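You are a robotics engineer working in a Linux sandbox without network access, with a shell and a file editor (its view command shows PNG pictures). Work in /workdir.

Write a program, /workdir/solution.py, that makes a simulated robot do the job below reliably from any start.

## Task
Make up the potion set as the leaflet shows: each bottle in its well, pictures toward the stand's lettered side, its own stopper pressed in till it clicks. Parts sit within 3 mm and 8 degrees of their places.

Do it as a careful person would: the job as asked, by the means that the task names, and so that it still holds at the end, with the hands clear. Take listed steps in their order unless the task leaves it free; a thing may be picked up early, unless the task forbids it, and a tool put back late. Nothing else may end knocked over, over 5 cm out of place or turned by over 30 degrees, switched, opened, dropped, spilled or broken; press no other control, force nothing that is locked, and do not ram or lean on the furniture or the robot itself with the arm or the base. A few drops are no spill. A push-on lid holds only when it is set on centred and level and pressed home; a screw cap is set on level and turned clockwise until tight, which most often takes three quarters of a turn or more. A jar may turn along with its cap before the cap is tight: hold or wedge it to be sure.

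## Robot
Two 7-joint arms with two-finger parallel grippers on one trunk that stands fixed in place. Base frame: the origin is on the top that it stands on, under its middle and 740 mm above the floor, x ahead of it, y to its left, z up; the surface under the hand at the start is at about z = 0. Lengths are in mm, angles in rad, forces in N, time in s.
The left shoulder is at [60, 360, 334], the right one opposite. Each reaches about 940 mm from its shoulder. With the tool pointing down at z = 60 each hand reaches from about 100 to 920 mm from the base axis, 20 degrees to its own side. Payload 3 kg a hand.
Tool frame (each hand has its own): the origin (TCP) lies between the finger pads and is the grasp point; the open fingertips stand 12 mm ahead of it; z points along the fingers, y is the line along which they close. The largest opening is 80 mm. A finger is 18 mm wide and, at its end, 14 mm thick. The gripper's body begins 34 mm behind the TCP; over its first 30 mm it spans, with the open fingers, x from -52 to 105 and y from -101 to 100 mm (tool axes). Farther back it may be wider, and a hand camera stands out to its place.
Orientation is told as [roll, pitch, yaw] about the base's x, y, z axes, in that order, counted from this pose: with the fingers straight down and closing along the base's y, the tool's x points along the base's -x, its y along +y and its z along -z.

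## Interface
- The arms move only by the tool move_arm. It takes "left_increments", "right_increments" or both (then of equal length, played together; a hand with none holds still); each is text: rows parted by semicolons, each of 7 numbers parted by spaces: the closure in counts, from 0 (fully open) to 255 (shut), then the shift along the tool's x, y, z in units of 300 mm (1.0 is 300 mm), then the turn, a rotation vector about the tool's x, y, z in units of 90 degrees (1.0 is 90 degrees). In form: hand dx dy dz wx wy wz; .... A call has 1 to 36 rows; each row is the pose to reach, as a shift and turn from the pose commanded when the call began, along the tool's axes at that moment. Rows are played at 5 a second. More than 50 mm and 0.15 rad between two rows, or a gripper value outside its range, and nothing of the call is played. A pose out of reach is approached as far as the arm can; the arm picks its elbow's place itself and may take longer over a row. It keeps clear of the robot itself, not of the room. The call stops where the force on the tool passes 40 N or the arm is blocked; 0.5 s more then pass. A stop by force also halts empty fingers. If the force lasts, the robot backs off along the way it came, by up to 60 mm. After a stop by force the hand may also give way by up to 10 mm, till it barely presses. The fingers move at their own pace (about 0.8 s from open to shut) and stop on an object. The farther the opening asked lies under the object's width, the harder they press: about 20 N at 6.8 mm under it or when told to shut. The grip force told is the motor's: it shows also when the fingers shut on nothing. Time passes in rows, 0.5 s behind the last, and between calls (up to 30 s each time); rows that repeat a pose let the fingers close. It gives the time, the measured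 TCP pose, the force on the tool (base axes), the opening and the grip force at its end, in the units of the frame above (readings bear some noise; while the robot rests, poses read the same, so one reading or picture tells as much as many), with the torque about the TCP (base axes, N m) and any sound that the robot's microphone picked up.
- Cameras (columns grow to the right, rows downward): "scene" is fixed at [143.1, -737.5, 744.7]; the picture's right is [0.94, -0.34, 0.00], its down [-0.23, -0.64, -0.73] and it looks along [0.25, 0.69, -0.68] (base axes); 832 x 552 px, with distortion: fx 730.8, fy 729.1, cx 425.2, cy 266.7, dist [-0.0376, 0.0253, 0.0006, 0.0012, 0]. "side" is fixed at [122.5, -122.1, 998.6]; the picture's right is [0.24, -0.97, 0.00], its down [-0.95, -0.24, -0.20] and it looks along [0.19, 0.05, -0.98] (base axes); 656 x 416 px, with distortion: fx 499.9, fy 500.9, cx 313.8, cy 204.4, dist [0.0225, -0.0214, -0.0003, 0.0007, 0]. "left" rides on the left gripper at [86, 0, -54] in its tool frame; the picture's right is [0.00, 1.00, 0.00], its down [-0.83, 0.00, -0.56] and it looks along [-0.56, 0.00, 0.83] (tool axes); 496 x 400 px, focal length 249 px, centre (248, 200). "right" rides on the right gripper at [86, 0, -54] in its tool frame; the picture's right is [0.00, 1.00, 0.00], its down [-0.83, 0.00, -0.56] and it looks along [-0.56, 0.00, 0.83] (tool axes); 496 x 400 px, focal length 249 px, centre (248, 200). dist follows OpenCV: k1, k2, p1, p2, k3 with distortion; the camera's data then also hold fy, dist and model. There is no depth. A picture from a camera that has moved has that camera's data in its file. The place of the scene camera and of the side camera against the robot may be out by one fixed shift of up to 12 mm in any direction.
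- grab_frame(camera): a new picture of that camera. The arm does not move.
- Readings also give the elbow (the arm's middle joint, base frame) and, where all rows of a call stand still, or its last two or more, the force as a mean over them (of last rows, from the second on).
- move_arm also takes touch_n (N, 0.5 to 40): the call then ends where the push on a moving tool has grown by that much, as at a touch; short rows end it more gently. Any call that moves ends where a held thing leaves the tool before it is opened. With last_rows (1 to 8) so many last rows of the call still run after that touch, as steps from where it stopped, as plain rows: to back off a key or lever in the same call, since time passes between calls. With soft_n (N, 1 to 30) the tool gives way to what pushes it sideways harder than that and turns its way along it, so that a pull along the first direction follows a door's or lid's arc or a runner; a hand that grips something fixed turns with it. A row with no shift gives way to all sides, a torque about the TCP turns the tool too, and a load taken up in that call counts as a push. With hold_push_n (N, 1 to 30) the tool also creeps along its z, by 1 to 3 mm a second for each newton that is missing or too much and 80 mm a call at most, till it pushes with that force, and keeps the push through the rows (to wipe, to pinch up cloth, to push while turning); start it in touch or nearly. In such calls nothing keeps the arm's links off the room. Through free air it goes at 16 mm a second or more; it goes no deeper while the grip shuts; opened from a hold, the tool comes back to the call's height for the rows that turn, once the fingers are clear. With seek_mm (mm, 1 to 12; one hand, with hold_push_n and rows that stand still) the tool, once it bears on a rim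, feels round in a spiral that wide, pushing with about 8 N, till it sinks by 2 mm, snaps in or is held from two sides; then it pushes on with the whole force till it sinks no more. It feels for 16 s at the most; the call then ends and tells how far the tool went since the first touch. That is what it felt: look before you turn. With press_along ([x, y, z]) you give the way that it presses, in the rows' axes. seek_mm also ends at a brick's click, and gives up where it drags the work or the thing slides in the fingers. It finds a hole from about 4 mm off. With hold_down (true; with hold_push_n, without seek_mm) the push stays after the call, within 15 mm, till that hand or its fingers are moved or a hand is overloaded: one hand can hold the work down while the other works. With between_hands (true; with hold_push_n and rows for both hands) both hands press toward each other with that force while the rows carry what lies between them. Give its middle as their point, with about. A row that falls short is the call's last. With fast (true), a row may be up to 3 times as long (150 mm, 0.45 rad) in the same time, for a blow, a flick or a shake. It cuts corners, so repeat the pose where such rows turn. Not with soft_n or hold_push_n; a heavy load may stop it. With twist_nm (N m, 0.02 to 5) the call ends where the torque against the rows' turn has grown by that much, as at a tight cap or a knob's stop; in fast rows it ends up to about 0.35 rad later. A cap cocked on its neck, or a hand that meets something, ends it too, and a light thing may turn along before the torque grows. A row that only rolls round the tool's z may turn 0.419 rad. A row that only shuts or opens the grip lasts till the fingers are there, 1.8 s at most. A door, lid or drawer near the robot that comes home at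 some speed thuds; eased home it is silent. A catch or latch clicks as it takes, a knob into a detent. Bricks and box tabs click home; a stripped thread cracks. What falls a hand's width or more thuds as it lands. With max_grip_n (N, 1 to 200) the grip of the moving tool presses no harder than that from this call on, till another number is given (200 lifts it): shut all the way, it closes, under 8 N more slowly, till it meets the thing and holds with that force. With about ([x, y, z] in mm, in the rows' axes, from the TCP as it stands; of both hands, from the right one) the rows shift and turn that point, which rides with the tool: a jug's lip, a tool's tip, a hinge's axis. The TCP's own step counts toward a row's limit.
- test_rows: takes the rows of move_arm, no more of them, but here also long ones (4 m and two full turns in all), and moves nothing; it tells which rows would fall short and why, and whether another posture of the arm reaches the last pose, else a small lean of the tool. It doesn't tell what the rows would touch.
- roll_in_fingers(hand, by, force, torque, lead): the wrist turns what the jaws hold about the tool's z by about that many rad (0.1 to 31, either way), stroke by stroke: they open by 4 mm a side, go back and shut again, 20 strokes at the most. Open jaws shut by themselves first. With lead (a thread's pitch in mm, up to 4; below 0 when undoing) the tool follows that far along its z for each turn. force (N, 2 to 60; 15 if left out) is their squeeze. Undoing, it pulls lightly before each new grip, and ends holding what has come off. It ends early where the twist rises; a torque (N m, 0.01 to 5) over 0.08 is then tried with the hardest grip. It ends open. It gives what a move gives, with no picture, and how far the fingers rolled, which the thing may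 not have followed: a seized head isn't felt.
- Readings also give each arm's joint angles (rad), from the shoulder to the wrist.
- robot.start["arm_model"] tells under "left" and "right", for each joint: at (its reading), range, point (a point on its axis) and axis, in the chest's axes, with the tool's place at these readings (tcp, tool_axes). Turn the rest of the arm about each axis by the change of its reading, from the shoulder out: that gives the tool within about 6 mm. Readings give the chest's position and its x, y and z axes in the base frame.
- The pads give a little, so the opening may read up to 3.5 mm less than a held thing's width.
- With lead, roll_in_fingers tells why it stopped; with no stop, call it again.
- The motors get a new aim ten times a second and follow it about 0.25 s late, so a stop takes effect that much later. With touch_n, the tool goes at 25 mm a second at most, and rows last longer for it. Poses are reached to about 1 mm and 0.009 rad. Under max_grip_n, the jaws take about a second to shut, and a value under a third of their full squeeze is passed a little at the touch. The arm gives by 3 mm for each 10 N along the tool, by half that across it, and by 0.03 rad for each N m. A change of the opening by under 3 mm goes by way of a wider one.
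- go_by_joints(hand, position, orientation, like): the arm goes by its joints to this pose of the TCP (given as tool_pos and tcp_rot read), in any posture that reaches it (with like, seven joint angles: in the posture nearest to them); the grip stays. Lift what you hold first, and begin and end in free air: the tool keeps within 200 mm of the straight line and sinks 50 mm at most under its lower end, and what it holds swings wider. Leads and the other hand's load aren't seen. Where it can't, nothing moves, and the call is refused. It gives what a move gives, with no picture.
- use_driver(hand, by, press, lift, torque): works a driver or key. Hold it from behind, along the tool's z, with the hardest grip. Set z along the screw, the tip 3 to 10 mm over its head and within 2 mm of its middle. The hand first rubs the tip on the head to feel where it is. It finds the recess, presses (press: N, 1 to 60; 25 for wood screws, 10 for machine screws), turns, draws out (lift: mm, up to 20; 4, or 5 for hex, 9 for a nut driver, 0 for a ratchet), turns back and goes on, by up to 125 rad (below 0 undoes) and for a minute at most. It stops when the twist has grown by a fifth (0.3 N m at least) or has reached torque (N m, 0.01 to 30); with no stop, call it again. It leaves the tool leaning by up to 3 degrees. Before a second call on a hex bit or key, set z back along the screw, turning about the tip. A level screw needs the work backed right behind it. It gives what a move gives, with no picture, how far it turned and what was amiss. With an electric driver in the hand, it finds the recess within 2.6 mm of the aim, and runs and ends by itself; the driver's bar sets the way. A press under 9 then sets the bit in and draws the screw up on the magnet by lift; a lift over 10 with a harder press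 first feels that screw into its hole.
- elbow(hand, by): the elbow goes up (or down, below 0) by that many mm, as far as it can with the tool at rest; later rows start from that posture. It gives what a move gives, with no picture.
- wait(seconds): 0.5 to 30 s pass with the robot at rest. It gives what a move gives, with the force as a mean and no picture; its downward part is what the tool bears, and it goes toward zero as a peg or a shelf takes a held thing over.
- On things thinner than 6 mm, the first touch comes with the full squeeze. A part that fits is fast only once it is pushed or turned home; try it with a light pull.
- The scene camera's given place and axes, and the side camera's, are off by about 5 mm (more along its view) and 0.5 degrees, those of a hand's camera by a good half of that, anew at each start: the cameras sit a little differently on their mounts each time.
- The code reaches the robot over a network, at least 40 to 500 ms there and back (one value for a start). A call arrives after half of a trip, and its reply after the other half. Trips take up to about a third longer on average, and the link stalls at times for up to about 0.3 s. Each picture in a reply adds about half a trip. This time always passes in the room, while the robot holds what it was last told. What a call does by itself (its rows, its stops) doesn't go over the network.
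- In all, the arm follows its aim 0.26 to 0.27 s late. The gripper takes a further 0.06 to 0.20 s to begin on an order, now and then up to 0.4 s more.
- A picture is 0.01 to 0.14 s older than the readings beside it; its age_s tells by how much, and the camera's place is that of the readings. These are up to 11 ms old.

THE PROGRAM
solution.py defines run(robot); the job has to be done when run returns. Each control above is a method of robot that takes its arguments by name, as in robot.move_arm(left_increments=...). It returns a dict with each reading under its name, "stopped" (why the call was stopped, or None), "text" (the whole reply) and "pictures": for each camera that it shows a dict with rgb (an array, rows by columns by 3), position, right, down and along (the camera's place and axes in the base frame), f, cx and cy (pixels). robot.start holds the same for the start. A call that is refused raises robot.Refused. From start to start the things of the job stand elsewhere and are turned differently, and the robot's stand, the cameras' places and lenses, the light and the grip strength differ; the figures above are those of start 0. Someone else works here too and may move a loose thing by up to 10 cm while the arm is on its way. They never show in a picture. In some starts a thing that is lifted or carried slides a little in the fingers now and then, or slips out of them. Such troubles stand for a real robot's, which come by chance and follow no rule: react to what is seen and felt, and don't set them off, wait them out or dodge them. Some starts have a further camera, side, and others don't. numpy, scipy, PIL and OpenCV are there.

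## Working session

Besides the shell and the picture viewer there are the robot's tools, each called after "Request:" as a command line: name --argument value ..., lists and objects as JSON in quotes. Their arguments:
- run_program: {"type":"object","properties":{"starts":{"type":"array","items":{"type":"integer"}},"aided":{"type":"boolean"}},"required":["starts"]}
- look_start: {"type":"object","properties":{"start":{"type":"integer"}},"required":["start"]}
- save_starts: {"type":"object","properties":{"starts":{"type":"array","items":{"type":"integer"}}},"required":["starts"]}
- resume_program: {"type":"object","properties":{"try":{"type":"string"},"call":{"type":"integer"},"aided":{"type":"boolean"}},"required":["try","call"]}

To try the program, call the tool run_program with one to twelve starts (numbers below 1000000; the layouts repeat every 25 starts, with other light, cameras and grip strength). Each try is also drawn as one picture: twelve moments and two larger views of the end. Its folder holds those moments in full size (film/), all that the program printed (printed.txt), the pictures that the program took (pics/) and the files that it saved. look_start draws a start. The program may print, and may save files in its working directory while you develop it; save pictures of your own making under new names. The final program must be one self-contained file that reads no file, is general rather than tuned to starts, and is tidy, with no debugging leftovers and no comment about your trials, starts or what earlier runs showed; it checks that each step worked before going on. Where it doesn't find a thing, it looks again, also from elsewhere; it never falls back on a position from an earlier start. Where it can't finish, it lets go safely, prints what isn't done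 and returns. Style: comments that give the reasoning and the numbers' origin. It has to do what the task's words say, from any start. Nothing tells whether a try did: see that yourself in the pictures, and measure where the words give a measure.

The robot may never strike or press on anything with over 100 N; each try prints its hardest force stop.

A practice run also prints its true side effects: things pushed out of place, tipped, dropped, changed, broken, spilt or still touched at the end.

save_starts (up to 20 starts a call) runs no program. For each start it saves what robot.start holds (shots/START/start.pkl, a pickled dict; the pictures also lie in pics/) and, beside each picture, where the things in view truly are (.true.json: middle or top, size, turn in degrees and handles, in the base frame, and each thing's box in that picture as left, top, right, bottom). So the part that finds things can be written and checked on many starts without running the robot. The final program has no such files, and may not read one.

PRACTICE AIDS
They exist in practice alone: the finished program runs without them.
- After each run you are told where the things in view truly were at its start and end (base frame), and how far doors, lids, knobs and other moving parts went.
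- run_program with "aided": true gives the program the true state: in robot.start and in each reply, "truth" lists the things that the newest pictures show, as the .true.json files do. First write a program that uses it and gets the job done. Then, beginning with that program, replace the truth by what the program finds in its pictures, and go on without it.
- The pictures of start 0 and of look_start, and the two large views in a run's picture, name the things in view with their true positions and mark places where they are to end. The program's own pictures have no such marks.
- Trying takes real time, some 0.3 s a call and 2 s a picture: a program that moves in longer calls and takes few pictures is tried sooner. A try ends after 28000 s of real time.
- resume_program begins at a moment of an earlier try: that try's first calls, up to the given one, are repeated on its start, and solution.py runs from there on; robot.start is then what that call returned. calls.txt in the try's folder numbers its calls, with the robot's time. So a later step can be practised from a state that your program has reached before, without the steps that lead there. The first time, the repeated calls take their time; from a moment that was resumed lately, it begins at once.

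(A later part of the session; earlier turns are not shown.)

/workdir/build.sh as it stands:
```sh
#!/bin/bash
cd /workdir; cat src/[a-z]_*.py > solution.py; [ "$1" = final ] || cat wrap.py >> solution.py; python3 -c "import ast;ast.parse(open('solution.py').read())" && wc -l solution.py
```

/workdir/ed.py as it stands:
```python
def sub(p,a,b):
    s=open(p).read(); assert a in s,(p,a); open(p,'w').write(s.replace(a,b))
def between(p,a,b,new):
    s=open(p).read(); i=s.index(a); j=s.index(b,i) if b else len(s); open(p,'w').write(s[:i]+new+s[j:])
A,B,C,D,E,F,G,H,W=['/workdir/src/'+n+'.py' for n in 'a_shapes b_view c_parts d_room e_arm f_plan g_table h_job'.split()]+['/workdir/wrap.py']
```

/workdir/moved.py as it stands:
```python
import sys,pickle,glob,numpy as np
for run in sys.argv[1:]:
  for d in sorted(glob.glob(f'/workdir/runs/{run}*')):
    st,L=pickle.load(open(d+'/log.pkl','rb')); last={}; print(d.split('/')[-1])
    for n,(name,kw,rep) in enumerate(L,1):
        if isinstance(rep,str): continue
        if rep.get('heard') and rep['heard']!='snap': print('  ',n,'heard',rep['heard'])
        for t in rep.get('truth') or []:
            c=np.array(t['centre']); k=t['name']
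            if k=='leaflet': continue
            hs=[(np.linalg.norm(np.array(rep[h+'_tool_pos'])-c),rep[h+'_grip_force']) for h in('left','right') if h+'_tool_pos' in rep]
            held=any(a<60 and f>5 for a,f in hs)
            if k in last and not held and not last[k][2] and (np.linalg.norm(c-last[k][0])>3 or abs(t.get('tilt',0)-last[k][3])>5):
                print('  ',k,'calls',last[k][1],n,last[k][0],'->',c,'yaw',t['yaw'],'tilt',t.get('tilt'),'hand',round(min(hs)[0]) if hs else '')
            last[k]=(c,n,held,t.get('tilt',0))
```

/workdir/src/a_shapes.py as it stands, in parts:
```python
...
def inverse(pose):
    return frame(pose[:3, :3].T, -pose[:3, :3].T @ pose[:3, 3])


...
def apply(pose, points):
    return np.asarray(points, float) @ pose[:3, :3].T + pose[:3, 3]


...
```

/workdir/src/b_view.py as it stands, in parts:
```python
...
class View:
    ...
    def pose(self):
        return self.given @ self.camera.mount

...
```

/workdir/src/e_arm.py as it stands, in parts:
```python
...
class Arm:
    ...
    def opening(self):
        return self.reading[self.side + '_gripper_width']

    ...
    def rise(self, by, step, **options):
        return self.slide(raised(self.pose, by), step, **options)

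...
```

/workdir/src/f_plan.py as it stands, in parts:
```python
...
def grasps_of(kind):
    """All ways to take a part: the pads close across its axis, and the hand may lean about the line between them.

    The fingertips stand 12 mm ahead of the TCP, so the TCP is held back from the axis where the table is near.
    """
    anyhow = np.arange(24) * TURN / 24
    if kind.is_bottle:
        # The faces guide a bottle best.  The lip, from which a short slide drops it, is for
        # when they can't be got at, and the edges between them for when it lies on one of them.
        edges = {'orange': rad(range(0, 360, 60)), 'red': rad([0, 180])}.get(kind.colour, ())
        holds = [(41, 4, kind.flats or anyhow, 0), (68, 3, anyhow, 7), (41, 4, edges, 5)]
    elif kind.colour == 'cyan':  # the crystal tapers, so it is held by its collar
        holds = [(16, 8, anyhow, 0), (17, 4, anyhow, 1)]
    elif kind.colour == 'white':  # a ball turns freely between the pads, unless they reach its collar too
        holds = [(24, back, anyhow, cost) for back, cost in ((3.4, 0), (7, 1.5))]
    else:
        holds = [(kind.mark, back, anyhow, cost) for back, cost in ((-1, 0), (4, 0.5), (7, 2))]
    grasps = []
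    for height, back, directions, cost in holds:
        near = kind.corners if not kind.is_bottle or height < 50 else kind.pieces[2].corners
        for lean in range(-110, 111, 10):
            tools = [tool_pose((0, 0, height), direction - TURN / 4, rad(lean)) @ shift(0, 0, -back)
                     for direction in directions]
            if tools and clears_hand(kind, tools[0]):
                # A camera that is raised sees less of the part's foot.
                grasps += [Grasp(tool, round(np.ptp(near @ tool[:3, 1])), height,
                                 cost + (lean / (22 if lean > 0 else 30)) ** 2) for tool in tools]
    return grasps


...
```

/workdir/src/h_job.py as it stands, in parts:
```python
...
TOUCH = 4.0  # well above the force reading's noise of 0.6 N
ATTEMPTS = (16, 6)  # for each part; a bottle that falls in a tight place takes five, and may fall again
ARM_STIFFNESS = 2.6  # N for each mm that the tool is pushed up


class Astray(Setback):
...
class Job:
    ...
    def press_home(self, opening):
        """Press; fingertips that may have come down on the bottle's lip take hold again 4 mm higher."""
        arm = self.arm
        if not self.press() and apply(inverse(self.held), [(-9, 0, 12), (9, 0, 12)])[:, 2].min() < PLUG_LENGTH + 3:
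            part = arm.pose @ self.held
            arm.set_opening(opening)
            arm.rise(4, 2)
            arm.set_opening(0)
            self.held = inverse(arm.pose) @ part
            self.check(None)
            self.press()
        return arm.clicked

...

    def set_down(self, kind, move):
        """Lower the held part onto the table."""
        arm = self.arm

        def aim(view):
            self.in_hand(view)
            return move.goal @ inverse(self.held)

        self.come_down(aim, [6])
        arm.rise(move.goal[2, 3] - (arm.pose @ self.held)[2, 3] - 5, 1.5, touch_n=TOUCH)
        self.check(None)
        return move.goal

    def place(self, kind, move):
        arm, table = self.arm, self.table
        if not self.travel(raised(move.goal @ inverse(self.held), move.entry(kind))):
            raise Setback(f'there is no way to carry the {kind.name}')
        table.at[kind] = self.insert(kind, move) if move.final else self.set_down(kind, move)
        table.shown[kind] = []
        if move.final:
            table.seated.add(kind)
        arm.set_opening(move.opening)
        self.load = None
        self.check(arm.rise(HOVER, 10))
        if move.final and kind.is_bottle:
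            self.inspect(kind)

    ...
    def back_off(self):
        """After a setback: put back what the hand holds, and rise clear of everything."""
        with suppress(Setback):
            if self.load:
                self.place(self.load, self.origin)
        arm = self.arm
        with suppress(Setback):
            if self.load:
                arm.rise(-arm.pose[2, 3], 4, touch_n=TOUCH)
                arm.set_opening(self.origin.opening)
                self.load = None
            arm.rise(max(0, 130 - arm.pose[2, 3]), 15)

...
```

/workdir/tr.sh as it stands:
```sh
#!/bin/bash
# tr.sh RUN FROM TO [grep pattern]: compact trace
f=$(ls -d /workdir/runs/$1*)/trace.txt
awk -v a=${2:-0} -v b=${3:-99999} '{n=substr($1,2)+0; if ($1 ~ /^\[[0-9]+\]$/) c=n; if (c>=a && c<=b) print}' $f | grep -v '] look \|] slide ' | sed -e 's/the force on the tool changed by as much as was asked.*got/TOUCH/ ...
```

Request:
run_program --starts '[2001,2002,2003,2008,2009,2014,2015,2016,2017,2018,2021,2024]' --aided true

```text
start 2001: the program ran to its end; ended at 761 s after 517 calls; force stops 0; side effects: none; picture: runs/031_start2001/film.png
truly, at the start (base frame, mm): potion stand middle [267.0, -316.0, 10.0], turned -28.0 degrees; round potion bottle middle [110.0, -9.0, 35.0], turned 94.0 degrees; square potion bottle middle [313.0, -40.0, 35.0], turned 151.0 degrees; six-sided potion bottle middle [126.0, 67.0, 35.0], turned -153.0 degrees; oval potion bottle middle [287.0, 23.0, 35.0], turned 33.0 degrees; toadstool stopper middle [279.0, 136.0, 20.0], turned 109.0 degrees; pumpkin stopper middle [380.0, 69.0, 21.0], turned -92.0 degrees; crystal stopper middle [196.0, 103.0, 25.0], turned -170.0 degrees; eyeball stopper middle [366.0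, -28.0, 20.0], turned -177.0 degrees; leaflet middle [592.0, -86.0, 133.0], turned -82.0 degrees; leaflet middle [595.0, 433.0, 133.0], turned -90.0 degrees
truly, at the end (base frame, mm): potion stand middle [267.0, -317.0, 10.0], turned -27.0 degrees; round potion bottle middle [242.0, -304.0, 39.0], turned -29.0 degrees; square potion bottle middle [343.0, -355.0, 39.0], turned -27.0 degrees; six-sided potion bottle middle [193.0, -279.0, 39.0], turned -27.0 degrees; oval potion bottle middle [292.0, -329.0, 39.0], turned -28.0 degrees; toadstool stopper middle [242.0, -304.0, 85.0], turned 127.0 degrees; pumpkin stopper middle [343.0, -355.0, 86.0], turned -90.0 degrees; crystal stopper middle [193.0, -279.0, 90.0], turned -83.0 degrees; eyeball stopper middle [292.0, -329.0, 85.0], turned -176.0 degrees
Setback: the six-sided bottle slipped from the fingers.
The potion set is made up.
calls 517 real 1051 s ['471184']

start 2002: the program ran to its end; ended at 740 s after 478 calls; force stops 0; side effects: none; picture: runs/031_start2002/film.png
truly, at the start (base frame, mm): potion stand middle [414.0, -194.0, 10.0], turned -107.0 degrees; round potion bottle middle [140.0, 117.0, 35.0], turned 53.0 degrees; square potion bottle middle [473.0, 104.0, 35.0], turned 165.0 degrees; six-sided potion bottle middle [391.0, 46.0, 35.0], turned -166.0 degrees; oval potion bottle middle [315.0, 103.0, 35.0], turned 84.0 degrees; toadstool stopper middle [247.0, 111.0, 20.0], turned 148.0 degrees; pumpkin stopper middle [298.0, -65.0, 21.0], turned 125.0 degrees; crystal stopper middle [262.0, -317.0, 10.0], turned 71.0 degrees; eyeball stopper middle [330.0, -353.0, 20.0], turned 132.0 degrees; leaflet middle [661.0, -87.0, 133.0], turned -91.0 degrees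; leaflet middle [645.0, 383.0, 133.0], turned -90.0 degrees; ghost shade middle [396.0, 253.0, 48.0], turned -100.0 degrees
truly, at the end (base frame, mm): potion stand middle [414.0, -193.0, 10.0], turned -108.0 degrees; round potion bottle middle [423.0, -166.0, 39.0], turned -107.0 degrees; square potion bottle middle [388.0, -272.0, 39.0], turned -108.0 degrees; six-sided potion bottle middle [439.0, -112.0, 39.0], turned -107.0 degrees; oval potion bottle middle [406.0, -219.0, 39.0], turned -108.0 degrees; toadstool stopper middle [423.0, -166.0, 85.0], turned 146.0 degrees; pumpkin stopper middle [388.0, -272.0, 86.0], turned 123.0 degrees; crystal stopper middle [439.0, -112.0, 90.0], turned -110.0 degrees; eyeball stopper middle [406.0, -219.0, 85.0], turned 143.0 degrees
Setback: the crystal stopper slid in the fingers.
The potion set is made up.
calls 478 real 1062 s ['491464']

start 2003: the program ran to its end; ended at 539 s after 325 calls; force stops 0; side effects: none; picture: runs/031_start2003/film.png
truly, at the start (base frame, mm): potion stand middle [418.0, -168.0, 10.0], turned -3.0 degrees; round potion bottle middle [451.0, 60.0, 35.0], turned -121.0 degrees; square potion bottle middle [322.0, -68.0, 35.0], turned 17.0 degrees; six-sided potion bottle middle [289.0, 29.0, 35.0], turned 14.0 degrees; oval potion bottle middle [485.0, 131.0, 35.0], turned 172.0 degrees; toadstool stopper middle [262.0, -85.0, 20.0], turned -117.0 degrees; pumpkin stopper middle [470.0, -41.0, 21.0], turned 96.0 degrees; crystal stopper middle [322.0, -305.0, 25.0], turned -126.0 degrees; eyeball stopper middle [404.0, -77.0, 20.0], turned -172.0 degrees; leaflet middle [645.0, 383.0, 133.0], turned -90.0 degrees; leaflet middle [662.0, -115.0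, 133.0], turned -87.0 degrees; ghost shade middle [396.0, 253.0, 48.0], turned -100.0 degrees
truly, at the end (base frame, mm): potion stand middle [419.0, -168.0, 10.0], turned -3.0 degrees; round potion bottle middle [392.0, -166.0, 39.0], turned -5.0 degrees; square potion bottle middle [503.0, -173.0, 39.0], turned -3.0 degrees; six-sided potion bottle middle [336.0, -163.0, 39.0], turned -3.0 degrees; oval potion bottle middle [447.0, -170.0, 39.0], turned -3.0 degrees; toadstool stopper middle [392.0, -166.0, 85.0], turned -167.0 degrees; pumpkin stopper middle [503.0, -173.0, 86.0], turned 93.0 degrees; crystal stopper middle [336.0, -163.0, 90.0], turned -123.0 degrees; eyeball stopper middle [447.0, -170.0, 85.0], turned 169.0 degrees
The potion set is made up.
calls 325 real 943 s ['434212']

start 2008: the program ran to its end; ended at 453 s after 303 calls; force stops 0; side effects: none; picture: runs/031_start2008/film.png
truly, at the start (base frame, mm): potion stand middle [368.0, -163.0, 10.0], turned -89.0 degrees; round potion bottle middle [438.0, -179.0, 35.0], turned -16.0 degrees; square potion bottle middle [322.0, 75.0, 35.0], turned -33.0 degrees; six-sided potion bottle middle [442.0, -294.0, 35.0], turned -157.0 degrees; oval potion bottle middle [247.0, 4.0, 35.0], turned 42.0 degrees; toadstool stopper middle [260.0, -176.0, 20.0], turned -142.0 degrees; pumpkin stopper middle [462.0, -68.0, 21.0], turned -31.0 degrees; crystal stopper middle [176.0, -200.0, 25.0], turned -37.0 degrees; eyeball stopper middle [415.0, -1.0, 20.0], turned 98.0 degrees; leaflet middle [645.0, 283.0, 133.0], turned -90.0 degrees; ghost shade middle [396.0, 153.0, 48.0], turned -100.0 degrees; leaflet middle [616.0, -164.0, 133.0], turned -96.0 degrees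; night light base middle [361.0, 283.0, 15.0], turned -90.0 degrees; witch hat middle [281.0, 168.0, 23.0], turned -90.0 degrees
truly, at the end (base frame, mm): potion stand middle [368.0, -164.0, 10.0], turned -89.0 degrees; round potion bottle middle [366.0, -136.0, 39.0], turned -88.0 degrees; square potion bottle middle [369.0, -248.0, 39.0], turned -90.0 degrees; six-sided potion bottle middle [365.0, -81.0, 39.0], turned -89.0 degrees; oval potion bottle middle [368.0, -192.0, 39.0], turned -89.0 degrees; toadstool stopper middle [366.0, -136.0, 85.0], turned -140.0 degrees; pumpkin stopper middle [369.0, -248.0, 86.0], turned -45.0 degrees; crystal stopper middle [365.0, -81.0, 90.0], turned -29.0 degrees; eyeball stopper middle [368.0, -192.0, 85.0], turned 10.0 degrees
The potion set is made up.
calls 303 real 905 s ['375468']

start 2009: the program ran to its end; ended at 659 s after 385 calls; force stops 0; side effects: none; picture: runs/031_start2009/film.png
truly, at the start (base frame, mm): potion stand middle [304.0, -236.0, 10.0], turned 117.0 degrees; round potion bottle middle [383.0, 120.0, 35.0], turned -20.0 degrees; square potion bottle middle [231.0, 18.0, 35.0], turned 43.0 degrees; six-sided potion bottle middle [178.0, 173.0, 35.0], turned -11.0 degrees; oval potion bottle middle [385.0, 48.0, 35.0], turned 161.0 degrees; toadstool stopper middle [117.0, 0.0, 20.0], turned -122.0 degrees; pumpkin stopper middle [315.0, -77.0, 21.0], turned -10.0 degrees; crystal stopper middle [306.0, -15.0, 25.0], turned 87.0 degrees; eyeball stopper middle [67.0, -165.0, 20.0], turned 156.0 degrees; leaflet middle [562.0, -45.0, 133.0], turned -91.0 degrees; leaflet middle [545.0, 433.0, 133.0], turned -90.0 degrees; ghost shade middle [296.0,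 303.0, 48.0], turned -100.0 degrees
truly, at the end (base frame, mm): potion stand middle [304.0, -236.0, 10.0], turned 118.0 degrees; round potion bottle middle [318.0, -261.0, 39.0], turned 117.0 degrees; square potion bottle middle [265.0, -162.0, 39.0], turned 118.0 degrees; six-sided potion bottle middle [344.0, -310.0, 39.0], turned 117.0 degrees; oval potion bottle middle [292.0, -211.0, 39.0], turned 118.0 degrees; toadstool stopper middle [318.0, -261.0, 85.0], turned -63.0 degrees; pumpkin stopper middle [264.0, -162.0, 86.0], turned -11.0 degrees; crystal stopper middle [344.0, -310.0, 90.0], turned 88.0 degrees; eyeball stopper middle [292.0, -211.0, 85.0], turned 138.0 degrees
The potion set is made up.
calls 385 real 950 s ['414368']

start 2014: the program ran to its end; ended at 580 s after 333 calls; force stops 0; side effects: none; picture: runs/031_start2014/film.png
truly, at the start (base frame, mm): potion stand middle [404.0, -169.0, 10.0], turned -117.0 degrees; round potion bottle middle [517.0, 181.0, 35.0], turned 67.0 degrees; square potion bottle middle [370.0, -9.0, 35.0], turned -164.0 degrees; six-sided potion bottle middle [195.0, -162.0, 35.0], turned 67.0 degrees; oval potion bottle middle [245.0, 32.0, 35.0], turned 151.0 degrees; toadstool stopper middle [250.0, 96.0, 20.0], turned -27.0 degrees; pumpkin stopper middle [237.0, -330.0, 21.0], turned 51.0 degrees; crystal stopper middle [301.0, -5.0, 25.0], turned 50.0 degrees; eyeball stopper middle [132.0, 82.0, 20.0], turned 42.0 degrees; leaflet middle [664.0, -47.0, 133.0], turned -91.0 degrees; ghost shade middle [396.0, 303.0, 48.0], turned -100.0 degrees
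truly, at the end (base frame, mm): potion stand middle [406.0, -169.0, 10.0], turned -117.0 degrees; round potion bottle middle [419.0, -144.0, 39.0], turned -117.0 degrees; square potion bottle middle [368.0, -245.0, 39.0], turned -117.0 degrees; six-sided potion bottle middle [443.0, -95.0, 39.0], turned -117.0 degrees; oval potion bottle middle [393.0, -194.0, 39.0], turned -119.0 degrees; toadstool stopper middle [419.0, -144.0, 85.0], turned -25.0 degrees; pumpkin stopper middle [368.0, -245.0, 86.0], turned 9.0 degrees; crystal stopper middle [443.0, -95.0, 90.0], turned 64.0 degrees; eyeball stopper middle [393.0, -194.0, 85.0], turned -15.0 degrees
The potion set is made up.
calls 333 real 835 s ['470844']

start 2015: the program ran to its end; ended at 456 s after 317 calls; force stops 0; side effects: none; picture: runs/031_start2015/film.png
truly, at the start (base frame, mm): potion stand middle [415.0, -22.0, 10.0], turned -77.0 degrees; round potion bottle middle [229.0, -20.0, 35.0], turned 13.0 degrees; square potion bottle middle [322.0, 102.0, 35.0], turned 93.0 degrees; six-sided potion bottle middle [146.0, -53.0, 35.0], turned 95.0 degrees; oval potion bottle middle [292.0, -150.0, 35.0], turned 0.0 degrees; toadstool stopper middle [322.0, -324.0, 20.0], turned 158.0 degrees; pumpkin stopper middle [379.0, -269.0, 21.0], turned 134.0 degrees; crystal stopper middle [338.0, -223.0, 25.0], turned -97.0 degrees; eyeball stopper middle [145.0, -126.0, 20.0], turned 124.0 degrees; leaflet middle [673.0, -309.0, 133.0], turned -91.0 degrees; ghost shade middle [396.0, 153.0, 48.0], turned -100.0 degrees; leaflet middle [645.0, 283.0, 133.0], turned -90.0 degrees; witch hat middle [281.0, 168.0, 23.0], turned -90.0 degrees; night light base middle [361.0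, 283.0, 15.0], turned -90.0 degrees
truly, at the end (base frame, mm): potion stand middle [416.0, -22.0, 10.0], turned -77.0 degrees; round potion bottle middle [410.0, 5.0, 39.0], turned -79.0 degrees; square potion bottle middle [435.0, -104.0, 39.0], turned -77.0 degrees; six-sided potion bottle middle [397.0, 59.0, 39.0], turned -77.0 degrees; oval potion bottle middle [422.0, -49.0, 39.0], turned -77.0 degrees; toadstool stopper middle [410.0, 5.0, 85.0], turned 154.0 degrees; pumpkin stopper middle [435.0, -104.0, 86.0], turned 132.0 degrees; crystal stopper middle [397.0, 59.0, 90.0], turned -108.0 degrees; eyeball stopper middle [422.0, -49.0, 85.0], turned 122.0 degrees
The potion set is made up.
calls 317 real 741 s ['461048']

start 2016: the program ran to its end; ended at 729 s after 418 calls; force stops 0; side effects: none; picture: runs/031_start2016/film.png
truly, at the start (base frame, mm): potion stand middle [357.0, -43.0, 10.0], turned -1.0 degrees; round potion bottle middle [103.0, -127.0, 35.0], turned -44.0 degrees; square potion bottle middle [284.0, 104.0, 35.0], turned -36.0 degrees; six-sided potion bottle middle [188.0, 28.0, 35.0], turned 165.0 degrees; oval potion bottle middle [410.0, 100.0, 35.0], turned -127.0 degrees; toadstool stopper middle [347.0, -234.0, 20.0], turned -171.0 degrees; pumpkin stopper middle [343.0, 92.0, 21.0], turned -20.0 degrees; crystal stopper middle [236.0, -308.0, 25.0], turned 79.0 degrees; eyeball stopper middle [210.0, -74.0, 10.0], turned 14.0 degrees; leaflet middle [615.0, -84.0, 133.0], turned -88.0 degrees; ghost shade middle [346.0, 253.0, 48.0], turned -100.0 degrees; leaflet middle [595.0, 383.0, 133.0], turned -90.0 degrees; night light base middle [311.0, 383.0, 15.0], turned -90.0 degrees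; witch hat middle [231.0, 268.0, 23.0], turned -90.0 degrees
truly, at the end (base frame, mm): potion stand middle [357.0, -42.0, 10.0], turned -1.0 degrees; round potion bottle middle [329.0, -41.0, 39.0], turned -1.0 degrees; square potion bottle middle [441.0, -44.0, 39.0], turned -1.0 degrees; six-sided potion bottle middle [274.0, -40.0, 39.0], turned -2.0 degrees; oval potion bottle middle [386.0, -43.0, 39.0], turned -1.0 degrees; toadstool stopper middle [329.0, -40.0, 85.0], turned -170.0 degrees; pumpkin stopper middle [441.0, -44.0, 86.0], turned 5.0 degrees; crystal stopper middle [274.0, -40.0, 90.0], turned 90.0 degrees; eyeball stopper middle [386.0, -43.0, 85.0], turned -128.0 degrees
Setback: the pumpkin stopper is not where it was.
The potion set is made up.
calls 418 real 1050 s ['461996']

start 2017: the program ran to its end; ended at 721 s after 444 calls; force stops 0; side effects: none; picture: runs/031_start2017/film.png
truly, at the start (base frame, mm): potion stand middle [368.0, -78.0, 10.0], turned 20.0 degrees; round potion bottle middle [234.0, 33.0, 35.0], turned 156.0 degrees; square potion bottle middle [111.0, -150.0, 35.0], turned -173.0 degrees; six-sided potion bottle middle [355.0, 78.0, 35.0], turned 62.0 degrees; oval potion bottle middle [334.0, 193.0, 35.0], turned 16.0 degrees; toadstool stopper middle [92.0, 56.0, 20.0], turned 79.0 degrees; pumpkin stopper middle [388.0, -211.0, 21.0], turned -138.0 degrees; crystal stopper middle [325.0, -270.0, 25.0], turned -96.0 degrees; eyeball stopper middle [41.0, -145.0, 20.0], turned -122.0 degrees; leaflet middle [606.0, -123.0, 133.0], turned -91.0 degrees
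truly, at the end (base frame, mm): potion stand middle [366.0, -77.0, 10.0], turned 20.0 degrees; round potion bottle middle [340.0, -87.0, 39.0], turned 17.0 degrees; square potion bottle middle [445.0, -49.0, 39.0], turned 20.0 degrees; six-sided potion bottle middle [287.0, -106.0, 39.0], turned 20.0 degrees; oval potion bottle middle [392.0, -68.0, 39.0], turned 22.0 degrees; toadstool stopper middle [340.0, -87.0, 85.0], turned 81.0 degrees; pumpkin stopper middle [445.0, -49.0, 86.0], turned -133.0 degrees; crystal stopper middle [287.0, -106.0, 90.0], turned -100.0 degrees; eyeball stopper middle [392.0, -68.0, 85.0], turned -148.0 degrees
Setback: the oval bottle does not go in.
The potion set is made up.
calls 444 real 1027 s ['441408']

start 2018: the program ran to its end; ended at 725 s after 475 calls; force stops 1, the hardest at 40 N; side effects: none; picture: runs/031_start2018/film.png
truly, at the start (base frame, mm): potion stand middle [293.0, -258.0, 10.0], turned 63.0 degrees; round potion bottle middle [361.0, 36.0, 35.0], turned -17.0 degrees; square potion bottle middle [223.0, 189.0, 35.0], turned 140.0 degrees; six-sided potion bottle middle [86.0, -40.0, 35.0], turned -102.0 degrees; oval potion bottle middle [396.0, -45.0, 35.0], turned -23.0 degrees; toadstool stopper middle [299.0, -86.0, 20.0], turned 8.0 degrees; pumpkin stopper middle [106.0, -99.0, 21.0], turned 17.0 degrees; crystal stopper middle [199.0, -316.0, 10.0], turned -73.0 degrees; eyeball stopper middle [117.0, 41.0, 20.0], turned 105.0 degrees; leaflet middle [629.0, -97.0, 133.0], turned -91.0 degrees; leaflet middle [595.0, 383.0, 133.0], turned -90.0 degrees; ghost shade middle [346.0, 253.0, 48.0], turned -100.0 degrees
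truly, at the end (base frame, mm): potion stand middle [293.0, -258.0, 10.0], turned 63.0 degrees; round potion bottle middle [281.0, -283.0, 39.0], turned 65.0 degrees; square potion bottle middle [331.0, -184.0, 39.0], turned 63.0 degrees; six-sided potion bottle middle [255.0, -334.0, 39.0], turned 63.0 degrees; oval potion bottle middle [305.0, -234.0, 39.0], turned 63.0 degrees; toadstool stopper middle [281.0, -283.0, 85.0], turned 13.0 degrees; pumpkin stopper middle [331.0, -184.0, 86.0], turned 50.0 degrees; crystal stopper middle [255.0, -334.0, 90.0], turned 32.0 degrees; eyeball stopper middle [305.0, -234.0, 85.0], turned 107.0 degrees
Setback: the crystal stopper is not where it was.
The potion set is made up.
calls 475 real 1059 s ['411904']

start 2021: the program ran to its end; ended at 1141 s after 601 calls; force stops 0; side effects: none; picture: runs/031_start2021/film.png
truly, at the start (base frame, mm): potion stand middle [436.0, -200.0, 10.0], turned -111.0 degrees; round potion bottle middle [477.0, -38.0, 35.0], turned -133.0 degrees; square potion bottle middle [308.0, -32.0, 35.0], turned 78.0 degrees; six-sided potion bottle middle [211.0, -209.0, 35.0], turned -95.0 degrees; oval potion bottle middle [478.0, 88.0, 35.0], turned -54.0 degrees; toadstool stopper middle [222.0, -43.0, 20.0], turned 102.0 degrees; pumpkin stopper middle [328.0, 83.0, 21.0], turned -151.0 degrees; crystal stopper middle [274.0, -43.0, 10.0], turned -86.0 degrees; eyeball stopper middle [240.0, -350.0, 20.0], turned 85.0 degrees; leaflet middle [634.0, -89.0, 133.0], turned -90.0 degrees; ghost shade middle [396.0, 253.0, 48.0], turned -100.0 degrees; leaflet middle [645.0, 383.0, 133.0], turned -90.0 degrees
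truly, at the end (base frame, mm): potion stand middle [435.0, -201.0, 10.0], turned -112.0 degrees; round potion bottle middle [446.0, -175.0, 39.0], turned -111.0 degrees; square potion bottle middle [404.0, -279.0, 39.0], turned -112.0 degrees; six-sided potion bottle middle [466.0, -123.0, 39.0], turned -112.0 degrees; oval potion bottle middle [425.0, -227.0, 39.0], turned -112.0 degrees; toadstool stopper middle [446.0, -175.0, 85.0], turned 35.0 degrees; pumpkin stopper middle [404.0, -279.0, 86.0], turned 119.0 degrees; crystal stopper middle [466.0, -123.0, 90.0], turned 97.0 degrees; eyeball stopper middle [425.0, -227.0, 85.0], turned 150.0 degrees
Setback: the eyeball stopper slipped from the fingers.
Setback: the pumpkin stopper is not where it was.
Setback: the pumpkin stopper slipped from the fingers.
The potion set is made up.
calls 601 real 1237 s ['489632']

start 2024: the program ran to its end; ended at 466 s after 325 calls; force stops 0; side effects: none; picture: runs/031_start2024/film.png
truly, at the start (base frame, mm): potion stand middle [393.0, -96.0, 10.0], turned -132.0 degrees; round potion bottle middle [531.0, 118.0, 35.0], turned -36.0 degrees; square potion bottle middle [226.0, -16.0, 35.0], turned -43.0 degrees; six-sided potion bottle middle [384.0, 49.0, 35.0], turned 65.0 degrees; oval potion bottle middle [460.0, -310.0, 35.0], turned -31.0 degrees; toadstool stopper middle [322.0, -284.0, 20.0], turned 54.0 degrees; pumpkin stopper middle [160.0, 8.0, 21.0], turned 6.0 degrees; crystal stopper middle [345.0, 102.0, 25.0], turned 142.0 degrees; eyeball stopper middle [454.0, -258.0, 20.0], turned 9.0 degrees; leaflet middle [674.0, -97.0, 133.0], turned -89.0 degrees; leaflet middle [645.0, 383.0, 133.0], turned -90.0 degrees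; ghost shade middle [396.0, 253.0, 48.0], turned -100.0 degrees
truly, at the end (base frame, mm): potion stand middle [394.0, -96.0, 10.0], turned -131.0 degrees; round potion bottle middle [413.0, -74.0, 39.0], turned -132.0 degrees; square potion bottle middle [338.0, -159.0, 39.0], turned -131.0 degrees; six-sided potion bottle middle [449.0, -32.0, 39.0], turned -131.0 degrees; oval potion bottle middle [375.0, -117.0, 39.0], turned -132.0 degrees; toadstool stopper middle [413.0, -74.0, 85.0], turned 55.0 degrees; pumpkin stopper middle [338.0, -159.0, 86.0], turned -35.0 degrees; crystal stopper middle [449.0, -32.0, 90.0], turned 137.0 degrees; eyeball stopper middle [375.0, -117.0, 85.0], turned 11.0 degrees
The potion set is made up.
calls 325 real 770 s ['429080']
```

```bash
cd /workdir; grep -n -i 'stopped in' runs/031_start2018/trace.txt | grep -v TOUCH | cut -c1-330; grep -i -c force runs/031_start2018/calls.txt; python3 moved.py 031_start2018;  W=170 ./tr.sh 031_start2018 0 600 'approach|SETB|seek|moved [1-9]' | cut -c1-150; awk '/move/{match($0,/F \[[^]]*\]/); s=substr($0,RSTART+3,RLENGTH-4); split(s,a,", "); if (a[1]^2+a[2]^2+a[3]^2>150) print substr($0,1,200)}' runs/031_start2018/trace.txt
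```

```text
112:[123]   move left 2 {} t 185.1 [225.1, -2.4, 14.4] [0.005, -0.178, -2.615] F [1.0, -0.2, 0.3] w 29.7 0.1 elb 494 j3 0.995 ['stops so far: 1, the hardest at 40 N', 'stopped in row 1 (left hand): the force on the tool passed its limit at 40 N (the readings are from after the stop); the commanded pose is now the measured one']
185:[189]   move left 8 {'touch_n': 4.0} t 314.6 [402.4, 141.5, 71.2] [0.0, -0.524, -2.616] F [0.4, 0.1, 0.4] w 18.9 44.3 elb 601 j3 -0.733 ['stops so far: 1, the hardest at 40 N', "stopped in row 6 (left hand): the force on the tool changed by as much as was asked; the commanded pose now lies on the row's line, as far along as 
247:[230]   move left 16 {'touch_n': 4.0} t 372.9 [254.6, -333.1, 54.0] [0.0, -0.002, -3.087] F [-0.5, -0.3, 0.0] w 31.2 43.7 elb 424 j3 0.778 ['stops so far: 1, the hardest at 40 N', "stopped in row 15 (left hand): the force on the tool changed by as much as was asked; the commanded pose now lies on the row's line, as far along
303:[256]   move left 16 {'touch_n': 4.0} t 410.8 [279.8, -282.3, 51.7] [0.011, 0.007, -2.316] F [-0.3, 0.3, 1.5] w 31.3 44.3 elb 465 j3 0.679 ['stops so far: 1, the hardest at 40 N', "stopped in row 15 (left hand): the force on the tool changed by as much as was asked; the commanded pose now lies on the row's line, as far along
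363:[286]   move left 16 {'touch_n': 4.0} t 451.0 [306.0, -232.8, 48.5] [0.002, -0.349, -2.044] F [0.2, 0.4, 0.2] w 24.3 44.5 elb 494 j3 0.668 ['stops so far: 1, the hardest at 40 N', "stopped in row 16 (left hand): the force on the tool changed by as much as was asked; the commanded pose now lies on the row's line, as far along
431:[326]   move right 16 {'touch_n': 4.0} t 509.2 [331.4, -182.6, 49.1] [-0.005, 0.173, 1.096] F [-0.6, 0.0, 1.0] w 29.5 43.8 elb 635 j3 -0.051 ['stops so far: 1, the hardest at 40 N', "stopped in row 15 (right hand): the force on the tool changed by as much as was asked; the commanded pose now lies on the row's line, as far al
521:[387]   move left 12 {'touch_n': 4.0} t 599.3 [259.8, -333.1, 88.6] [0.003, -0.874, -3.091] F [0.7, -0.1, 2.1] w 19.3 43.9 elb 347 j3 0.963 ['stops so far: 1, the hardest at 40 N', "stopped in row 10 (left hand): the force on the tool changed by as much as was asked; the commanded pose now lies on the row's line, as far alon
580:[418]   move left 11 {'touch_n': 4.0} t 644.5 [280.9, -280.9, 98.3] [0.007, -0.175, -1.764] F [0.1, 1.0, -0.5] w 24.1 43.9 elb 523 j3 0.499 ['heard: snap', 'stops so far: 1, the hardest at 40 N', "stopped in row 11 (left hand): the force on the tool changed by as much as was asked; the commanded pose now lies on the row's li
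626:[443]   move left 11 {'touch_n': 4.0} t 676.0 [307.7, -234.7, 91.6] [-0.007, -0.516, -3.1] F [0.4, 0.0, -0.1] w 20.6 43.9 elb 449 j3 0.932 ['heard: snap', 'stops so far: 1, the hardest at 40 N', "stopped in row 10 (left hand): the force on the tool changed by as much as was asked; the commanded pose now lies on the row's lin
672:[468]   move left 11 {'touch_n': 4.0} t 712.1 [334.2, -183.5, 94.2] [0.0, -0.354, -3.093] F [0.0, 0.2, -0.6] w 23.5 44.5 elb 497 j3 0.904 ['heard: snap', 'stops so far: 1, the hardest at 40 N', "stopped in row 10 (left hand): the force on the tool changed by as much as was asked; the commanded pose now lies on the row's line
0
031_start2018
   crystal stopper calls 343 344 [213.  -8.  10.] -> [297.   4.  10.] yaw -67.0 tilt 90 hand 110
   crystal stopper calls 344 345 [297.   4.  10.] -> [310.   6.  10.] yaw -67.0 tilt 90 hand 
[106] approach crystal stopper left cost 27.4 final False width 32.0 height 31 lean 60 goal [204.54 -26.78 12.79] yaw -120.3 tilt 94.0
[173] approach six-sided bottle left cost 14.9 final False width 20 height 68 lean -30 goal [400. 140. 0.] yaw -60.0 tilt 0.0
[208] approach six-sided bottle left cost 2.1 final True width 32 height 41 lean 0 goal [ 253.69 -332.92 4. ] yaw 62.9 tilt 0.0
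[224] in_hand belief [-0.06 0.02 50.24] yaw -60.0 tilt 179.8 TRUE-belief mid(base) [0.04 0.86 0.41] {'yaw': 63.0, 'tilt': 0} moved 5.1
[236] approach round bottle left cost 2.7 final True width 32 height 41 lean 0 goal [ 279.01 -283.55 4. ] yaw 62.9 tilt 0.0
[254] in_hand belief [-0.98 -0.07 48.08] yaw -15.3 tilt 179.2 TRUE-belief mid(base) [ 0.59 0.52 -0.16] {'yaw': 65.0, 'tilt': 0} moved 3.2
[266] approach oval bottle left cost 1.7 final True width 25 height 41 lean -20 goal [ 304.7 -233.61 4. ] yaw 62.8 tilt 0.0
[306] approach square bottle right cost 4.8 final True width 30 height 41 lean 10 goal [ 330.77 -183.94 4. ] yaw 62.6 tilt 0.0
[344] approach crystal stopper left cost 12.4 final True width 20 height 16 lean -60 goal [ 253.99 -333.36 65. ] yaw -147.0 tilt 0.0
[345] SETBACK the crystal stopper is not where it was
[365] approach crystal stopper left cost 11.0 final True width 20 height 16 lean -50 goal [ 253.99 -333.36 65. ] yaw -177.0 tilt 0.0
[398] approach toadstool stopper left cost 1.2 final True width 26 height 30 lean -10 goal [ 279.33 -282.93 65. ] yaw 3.8 tilt 0.0
[423] approach eyeball stopper left cost 4.9 final True width 23 height 24 lean -30 goal [ 304.47 -234.16 65. ] yaw 2.6 tilt 0.0
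[448] approach pumpkin stopper left cost 2.3 final True width 25 height 26 lean -20 goal [ 330.69 -182.92 65. ] yaw 32.6 tilt 0.0
[391]   move left 3 {} t 603.8 [260.3, -333.5, 86.5] [0.007, -0.878, -3.096] F [-0.3, 1.7, 12.5] w 19.7 43.8 elb 342 j3 0.962 ['stops so far: 1, the hardest at 40 N']
[392]   move left 3 {} t 605.0 [260.0, -333.6, 85.5] [0.003, -0.878, -3.095] F [-0.7, 5.2, 15.9] w 19.7 44.2 elb 339 j3 0.96 ['heard: snap', 'stops so far: 1, the hardest at 40 N']
```

```bash
cd /workdir; python3 moved.py 031_start2017; n=$(grep 'SETBACK' runs/031_start2017/trace.txt | head -1 | sed 's/\[\([0-9]*\)\].*/\1/'); W=260 ./tr.sh 031_start2017 $((n-46)) $((n-22)) 'approach|SETB|move|in_hand|fit_stand' | cut -c1-240
```

```text
031_start2017
[149] move left 19 {} t 229.8 [335.8, 192.5, 125.1] [-0.003, -0.351, 2.386] F [0.0, 0.2, 0.2] w 30.2 0.0 
[149] approach oval bottle left cost 8.1 final True width 20 height 68 lean -20 goal [394.53 -68.63 4. ] yaw 18.2 tilt 0.0
[151] move left 3 T t 231.4 [335.5, 192.4, 118.1] [-0.003, -0.342, 2.349] F [0.1, -0.1, 0.7] w 30.2 0.1 
[153] move left 9 T t 234.2 [334.5, 190.9, 85.7] [0.005, -0.353, 2.337] F [-0.2, 0.0, 0.1] w 30.2 0.0 
[155] move left 4 T t 236.0 [334.6, 192.7, 69.6] [-0.004, -0.347, 2.394] F [-0.6, -0.2, 0.0] w 30.2 0.1 
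[157] move left 2 {} t 237.6 [334.9, 192.7, 70.5] [-0.004, -0.347, 2.393] F [0.5, -0.3, 3.1] w 18.9 37.8 
[158] move left 3 {} t 238.9 [334.9, 192.2, 89.2] [-0.004, -0.347, 2.393] F [0.6, 0.2, -0.1] w 18.9 37.8 
[159] in_hand belief [23.62 -0. 65.81] yaw -61.5 tilt 160.0 TRUE-belief mid(base) [ 2.61 -1.24 -0.36] {'yaw': -8.0, 'tilt': 0} moved 0.0
[162] move left 12 {} t 243.1 [395.1, -67.4, 106.3] [0.003, -0.351, 2.41] F [-0.1, 0.5, 0.0] w 18.9 37.2 
[163] in_hand belief [26.09 2.39 71.85] yaw -59.8 tilt 159.7 TRUE-belief mid(base) [ 3.49 -0.38 5.76] {'yaw': -7.0, 'tilt': 0} moved 6.9
[163] fit_stand 1 views [368.12 -78.3 0. ] yaw 19.9 tilt 0.0 agree 59 of 66
[164] move left 1 T t 244.6 [395.4, -68.4, 104.5] [-0.032, -0.349, 2.475] F [-0.5, -0.6, -0.4] w 18.9 37.6 
[165] in_hand belief [26.09 2.39 71.85] yaw -59.8 tilt 159.7 TRUE-belief mid(base) [ 3.58 -0.08 5.62] {'yaw': -4.0, 'tilt': 2} moved 0.0
[165] fit_stand 1 views [368.24 -78.78 0. ] yaw 20.0 tilt 0.0 agree 62 of 62
[166] move left 1 T t 246.1 [396.2, -69.7, 101.7] [-0.031, -0.356, 2.475] F [-0.1, 0.5, -0.7] w 18.9 37.7 
[167] in_hand belief [26.09 2.39 71.85] yaw -59.8 tilt 159.7 TRUE-belief mid(base) [ 3.48 -0.36 5.53] {'yaw': -4.0, 'tilt': 2} moved 0.0
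[167] fit_stand 1 views [368.36 -78.54 0. ] yaw 20.1 tilt 0.0 agree 61 of 63
[168] move left 1 T t 247.5 [395.5, -68.6, 98.0] [-0.03, -0.347, 2.484] F [0.0, -0.8, -1.0] w 18.9 38.3 
[169] move left 16 T t 249.5 [394.4, -68.3, 90.4] [-0.03, -0.347, 2.484] F [1.0, 0.0, 0.3] w 18.9 38.0 ["stopped in row 7 (left hand): TOUCH"]
[170] move left 2 {'hold_push_n': 10, 'seek_mm': 3, 'press_along': [0.3400781505051082, 0.028207683729707417, 0.9399740305602223]} t 266.8 [395.1, -70.6, 90.7] [-0.037, -0.346, 2.494] F [1.6, 1.0, 6.5] w 18.8 37.7 ['the left tool went since
```

```bash
cd /workdir; W=200 ./tr.sh 031_start2017 140 158 'fit_part|search|label' | cut -c1-170; python3 t64.py 031_start2017 'oval bottle' 150 152 156 159; grep 'search_part oval' runs/031_start2017/trace.txt;  W=200 ./tr.sh 031_start2018 106 126 'move|fit_part|slide' | cut -c1-150; cat t64.py
```

```text
[140] fit_part round bottle [342.11 -86.62 3.21] yaw 18.2 tilt 0.5 support 0.66
[140] fit_part round bottle [342.22 -87.45 4. ] yaw 18.2 tilt 0.0 support 0.68
[140] >> find_label round bottle 
[140] label_evidence round bottle best 0 ev 0.00 seen 0.00 
[146] fit_part round bottle [342.39 -88.05 4. ] yaw 18.2 tilt 0.0 support 0.77
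[146] label_evidence round bottle best 357 ev 1.00 seen 1.00 
[146] >> find_label oval bottle 
[146] label_evidence oval bottle best 360 ev 2.00 seen 2.01 (array([0., 2.]), array([0. , 2.01]))
[150] fit_part oval bottle [333.77 192.74 -0. ] yaw 14.6 tilt 0.0 support 0.91
[152] fit_part oval bottle [333.77 192.61 -0. ] yaw 14.2 tilt 0.0 support 0.90
[154] fit_part oval bottle [333.98 192.47 -0. ] yaw 16.8 tilt 0.0 support 0.72
[156] fit_part oval bottle [333.87 192.42 -0. ] yaw 16.9 tilt 0.0 support 0.66
150 [([334.0, 193.0, 35.0], 16.0, 0), ([369.0, -78.0, 10.0], 20.0, 0)]
152 [([334.0, 193.0, 35.0], 16.0, 0), ([369.0, -78.0, 10.0], 20.0, 0)]
156 [([334.0, 193.0, 35.0], 16.0, 0), ([369.0, -78.0, 10.0], 20.0, 0)]
159 [([337.0, 191.0, 54.0], -8.0, 0), ([369.0, -78.0, 10.0], 20.0, 0)]
[82] search_part oval bottle [333.71 193.04   0.  ] yaw 16.8 tilt 0.0 score 0.61
[247] search_part oval bottle [337.38 191.07  -0.  ] yaw 172.4 tilt 0.0 score 0.60
[106] move left 21 {} t 165.3 [203.8, -320.0, 71.6] [0.0, -0.177, 2.878] F [-0.2, -0.3, 0.2] w 41.9 0.1 
[107] fit_part crystal stopper [ 173.95 -323.42 10.87] yaw -164.7 tilt 93.5 support 0.69
[108] move left 3 T t 166.9 [204.6, -319.0, 64.2] [0.0, -0.176, 2.888] F [0.7, 0.0, -0.8] w 41.9 0.0 
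[109] fit_part crystal stopper [ 173.58 -323.5 10.87] yaw -164.3 tilt 93.5 support 0.67
[110] move left 9 T t 169.6 [204.7, -319.3, 30.9] [0.002, -0.168, 2.904] F [-0.6, -0.2, -0.5] w 41.9 0.0 
[111] fit_part crystal stopper [ 173.75 -323.3 10.87] yaw -164.5 tilt 93.5 support 0.47
[112] move left 4 T t 171.5 [203.8, -319.2, 15.9] [-0.002, -0.176, 2.896] F [-0.8, 0.7, -0.3] w 41.9 0.1 
[113] fit_part crystal stopper [ 172.7 -322.44 10.88] yaw -169.1 tilt 93.5 support 0.30
[114] move left 2 {} t 173.2 [203.7, -319.2, 16.1] [-0.002, -0.176, 2.896] F [-0.2, 0.4, 0.1] w 17.4 44.3 
[115] move left 6 {} t 175.1 [203.9, -318.9, 51.8] [-0.003, -0.175, 2.896] F [0.1, -0.1, -0.5] w 17.4 44.3 
[116] in_hand belief [-26.63 10.71 10.06] yaw 14.1 tilt 95.1 TRUE-belief mid(base) [-6.21 2.57 1.66] {'yaw': -126.0, 'tilt': 84} moved 0.0
[119] move left 19 {} t 180.6 [223.7, -3.6, 35.4] [0.007, -0.185, -2.625] F [0.0, -0.2, 0.1] w 17.4 44.3 
[120] in_hand belief [-26.63 10.71 10.06] yaw 14.1 tilt 95.1 TRUE-belief mid(base) [-5.71 -2.78 2.01] {'yaw': -82.0, 'tilt': 85} moved 0.0
[121] move left 3 T t 182.1 [224.0, -3.7, 23.3] [0.004, -0.176, -2.615] F [-0.3, -0.2, -0.4] w 17.4 44.0 
[122] move left 7 T t 184.1 [224.6, -2.7, 14.4] [0.004, -0.178, -2.615] F [0.8, 0.0, 2.6] w 17.0 43.9 
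[123] move left 2 {} t 185.1 [225.1, -2.4, 14.4] [0.005, -0.178, -2.615] F [1.0, -0.2, 0.3] w 29.7 0.1 ['stops so far: 1, the hardest at 40 N', 'stopp
[124] move left 6 {} t 186.9 [225.0, -2.6, 69.3] [0.004, -0.178, -2.615] F [0.5, -0.4, 1.0] w 41.7 0.1 ['stops so far: 1, the hardest at 40 N']
exec(open('/workdir/st.py').read())
import sys
r=Run(sys.argv[1]); ims=[]
for n in map(int,sys.argv[3:]):
    v=r.view(n); im=v.raw[:,:,::-1].copy(); cv2.putText(im,str(n),(4,16),0,.6,(0,255,255),2); ims.append(im)
    print(n,[ (t['centre'],t['yaw'],t.get('tilt')) for t in (r.truth(n,kind_of(sys.argv[2]),True),r.truth(n,'stand',True)) if t])
sheet(ims,3)
```

View /workdir/v/a.png

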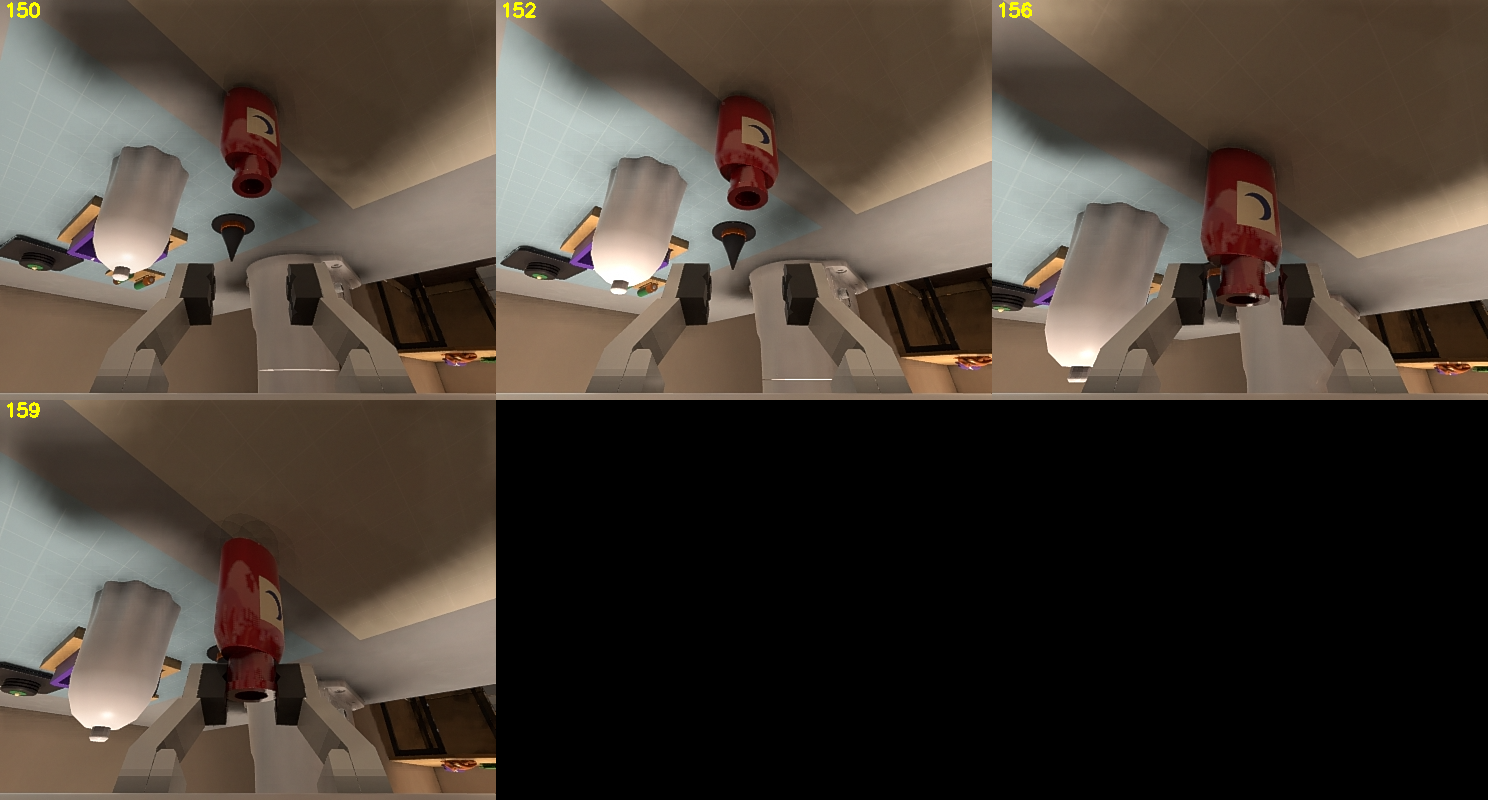

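```bash
cd /workdir; cat > e1.py <<'EOF'
from ed import *
between(F, "        # The faces guide a bottle best.", "        edges =", '''        # The faces guide a bottle best.  The lip, which lets it turn and from which a short slide drops it, is
        # for when they can't be got at, and the edges between them for when it lies on one of them.
''')
sub(F, "(68, 3, anyhow, 7)", "(68, 4.5, anyhow, 10)")
sub(H, "ARM_STIFFNESS = 2.6  # N for each mm that the tool is pushed up\n", "ARM_STIFFNESS = 2.6  # N for each mm that the tool is pushed up\nFINGERTIPS = [(-9, 0, 12), (9, 0, 12)]  # their two edges, in the tool frame\n")
sub(H, "apply(inverse(self.held), [(-9, 0, 12), (9, 0, 12)])", "apply(inverse(self.held), FINGERTIPS)")
sub(H, '''    def set_down(self, kind, move):
        """Lower the held part onto the table."""
        arm = self.arm

''', '''    def lower(self, by):
        """Go down until the held part touches.  The fingertips stay off the table, where they would jam on opening."""
        self.arm.rise(-min(by, apply(self.arm.pose, FINGERTIPS)[:, 2].min() - 2.5), 1.5, touch_n=TOUCH)

    def set_down(self, move):
        """Lower the held part onto the table."""
''')
sub(H, "        arm.rise(move.goal[2, 3] - (arm.pose @ self.held)[2, 3] - 5, 1.5, touch_n=TOUCH)\n", "        self.lower((self.arm.pose @ self.held)[2, 3] - move.goal[2, 3] + 5)\n")
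sub(H, "self.set_down(kind, move)", "self.set_down(move)")
sub(H, "                arm.rise(-arm.pose[2, 3], 4, touch_n=TOUCH)\n", "                self.lower(np.inf)\n")
EOF
python3 e1.py; ./build.sh; python3 moved.py 031_start2021; W=170 ./tr.sh 031_start2021 380 700 'approach|SETB|seek|moved [1-9]' | cut -c1-150; python3 moved.py 031_start2016; W=170 ./tr.sh 031_start2018 341 345 'move' | cut -c1-150
```

```text
2269 solution.py
031_start2021
   eyeball stopper calls 341 342 [ 240. -351.   39.] -> [385. -87.  10.] yaw 138.0 tilt 88 hand 199
   pumpkin stopper calls 473 474 [328.  83.  21.] -> [283.  24.  12.] yaw 161.0 tilt 81 hand 102
   pumpkin stopper calls 507 508 [282.  24.  47.] -> [277.  25.  12.] yaw 149.0 tilt 80 hand 138
[408] approach eyeball stopper right cost 27.2 final False width 32.0 height 28.4 lean -48 goal [345.81 -64.58 10.48] yaw 61.0 tilt 88.0
[449] approach eyeball stopper right cost 10.8 final True width 23 height 24 lean -60 goal [ 424.29 -226.61 65. ] yaw 128.0 tilt 0.0
[463] in_hand belief [21.38 -0.02 20.92] yaw 179.9 tilt 122.8 TRUE-belief mid(base) [ 0.22 0.85 -0.08] {'yaw': 150.0, 'tilt': 3} moved 2.0
[474] approach pumpkin stopper right cost 2.3 final True width 25 height 26 lean -20 goal [ 402.78 -278.73 65. ] yaw -6.6 tilt 0.0
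[475] SETBACK the pumpkin stopper is not where it was
[495] approach pumpkin stopper right cost 6.5 final True width 25 height 26 lean -40 goal [ 402.78 -278.73 65. ] yaw 128.4 tilt 0.0
[508] SETBACK the pumpkin stopper slipped from the fingers
[574] approach pumpkin stopper left cost 7.1 final True width 25 height 26 lean -40 goal [ 403.26 -279.05 65. ] yaw -21.5 tilt 0.0
031_start2016
   pumpkin stopper calls 363 364 [343.  92.  21.] -> [344.  24.  12.] yaw -3.0 tilt 80 hand 100
[344] move left 16 {} t 535.4 [207.3, -11.1, 72.5] [0.0, 0.531, 0.392] F [-0.2, 0.0, 0.0] w 30.0 0.2 ['stops so far: 1, the hardest at 40 N']
```

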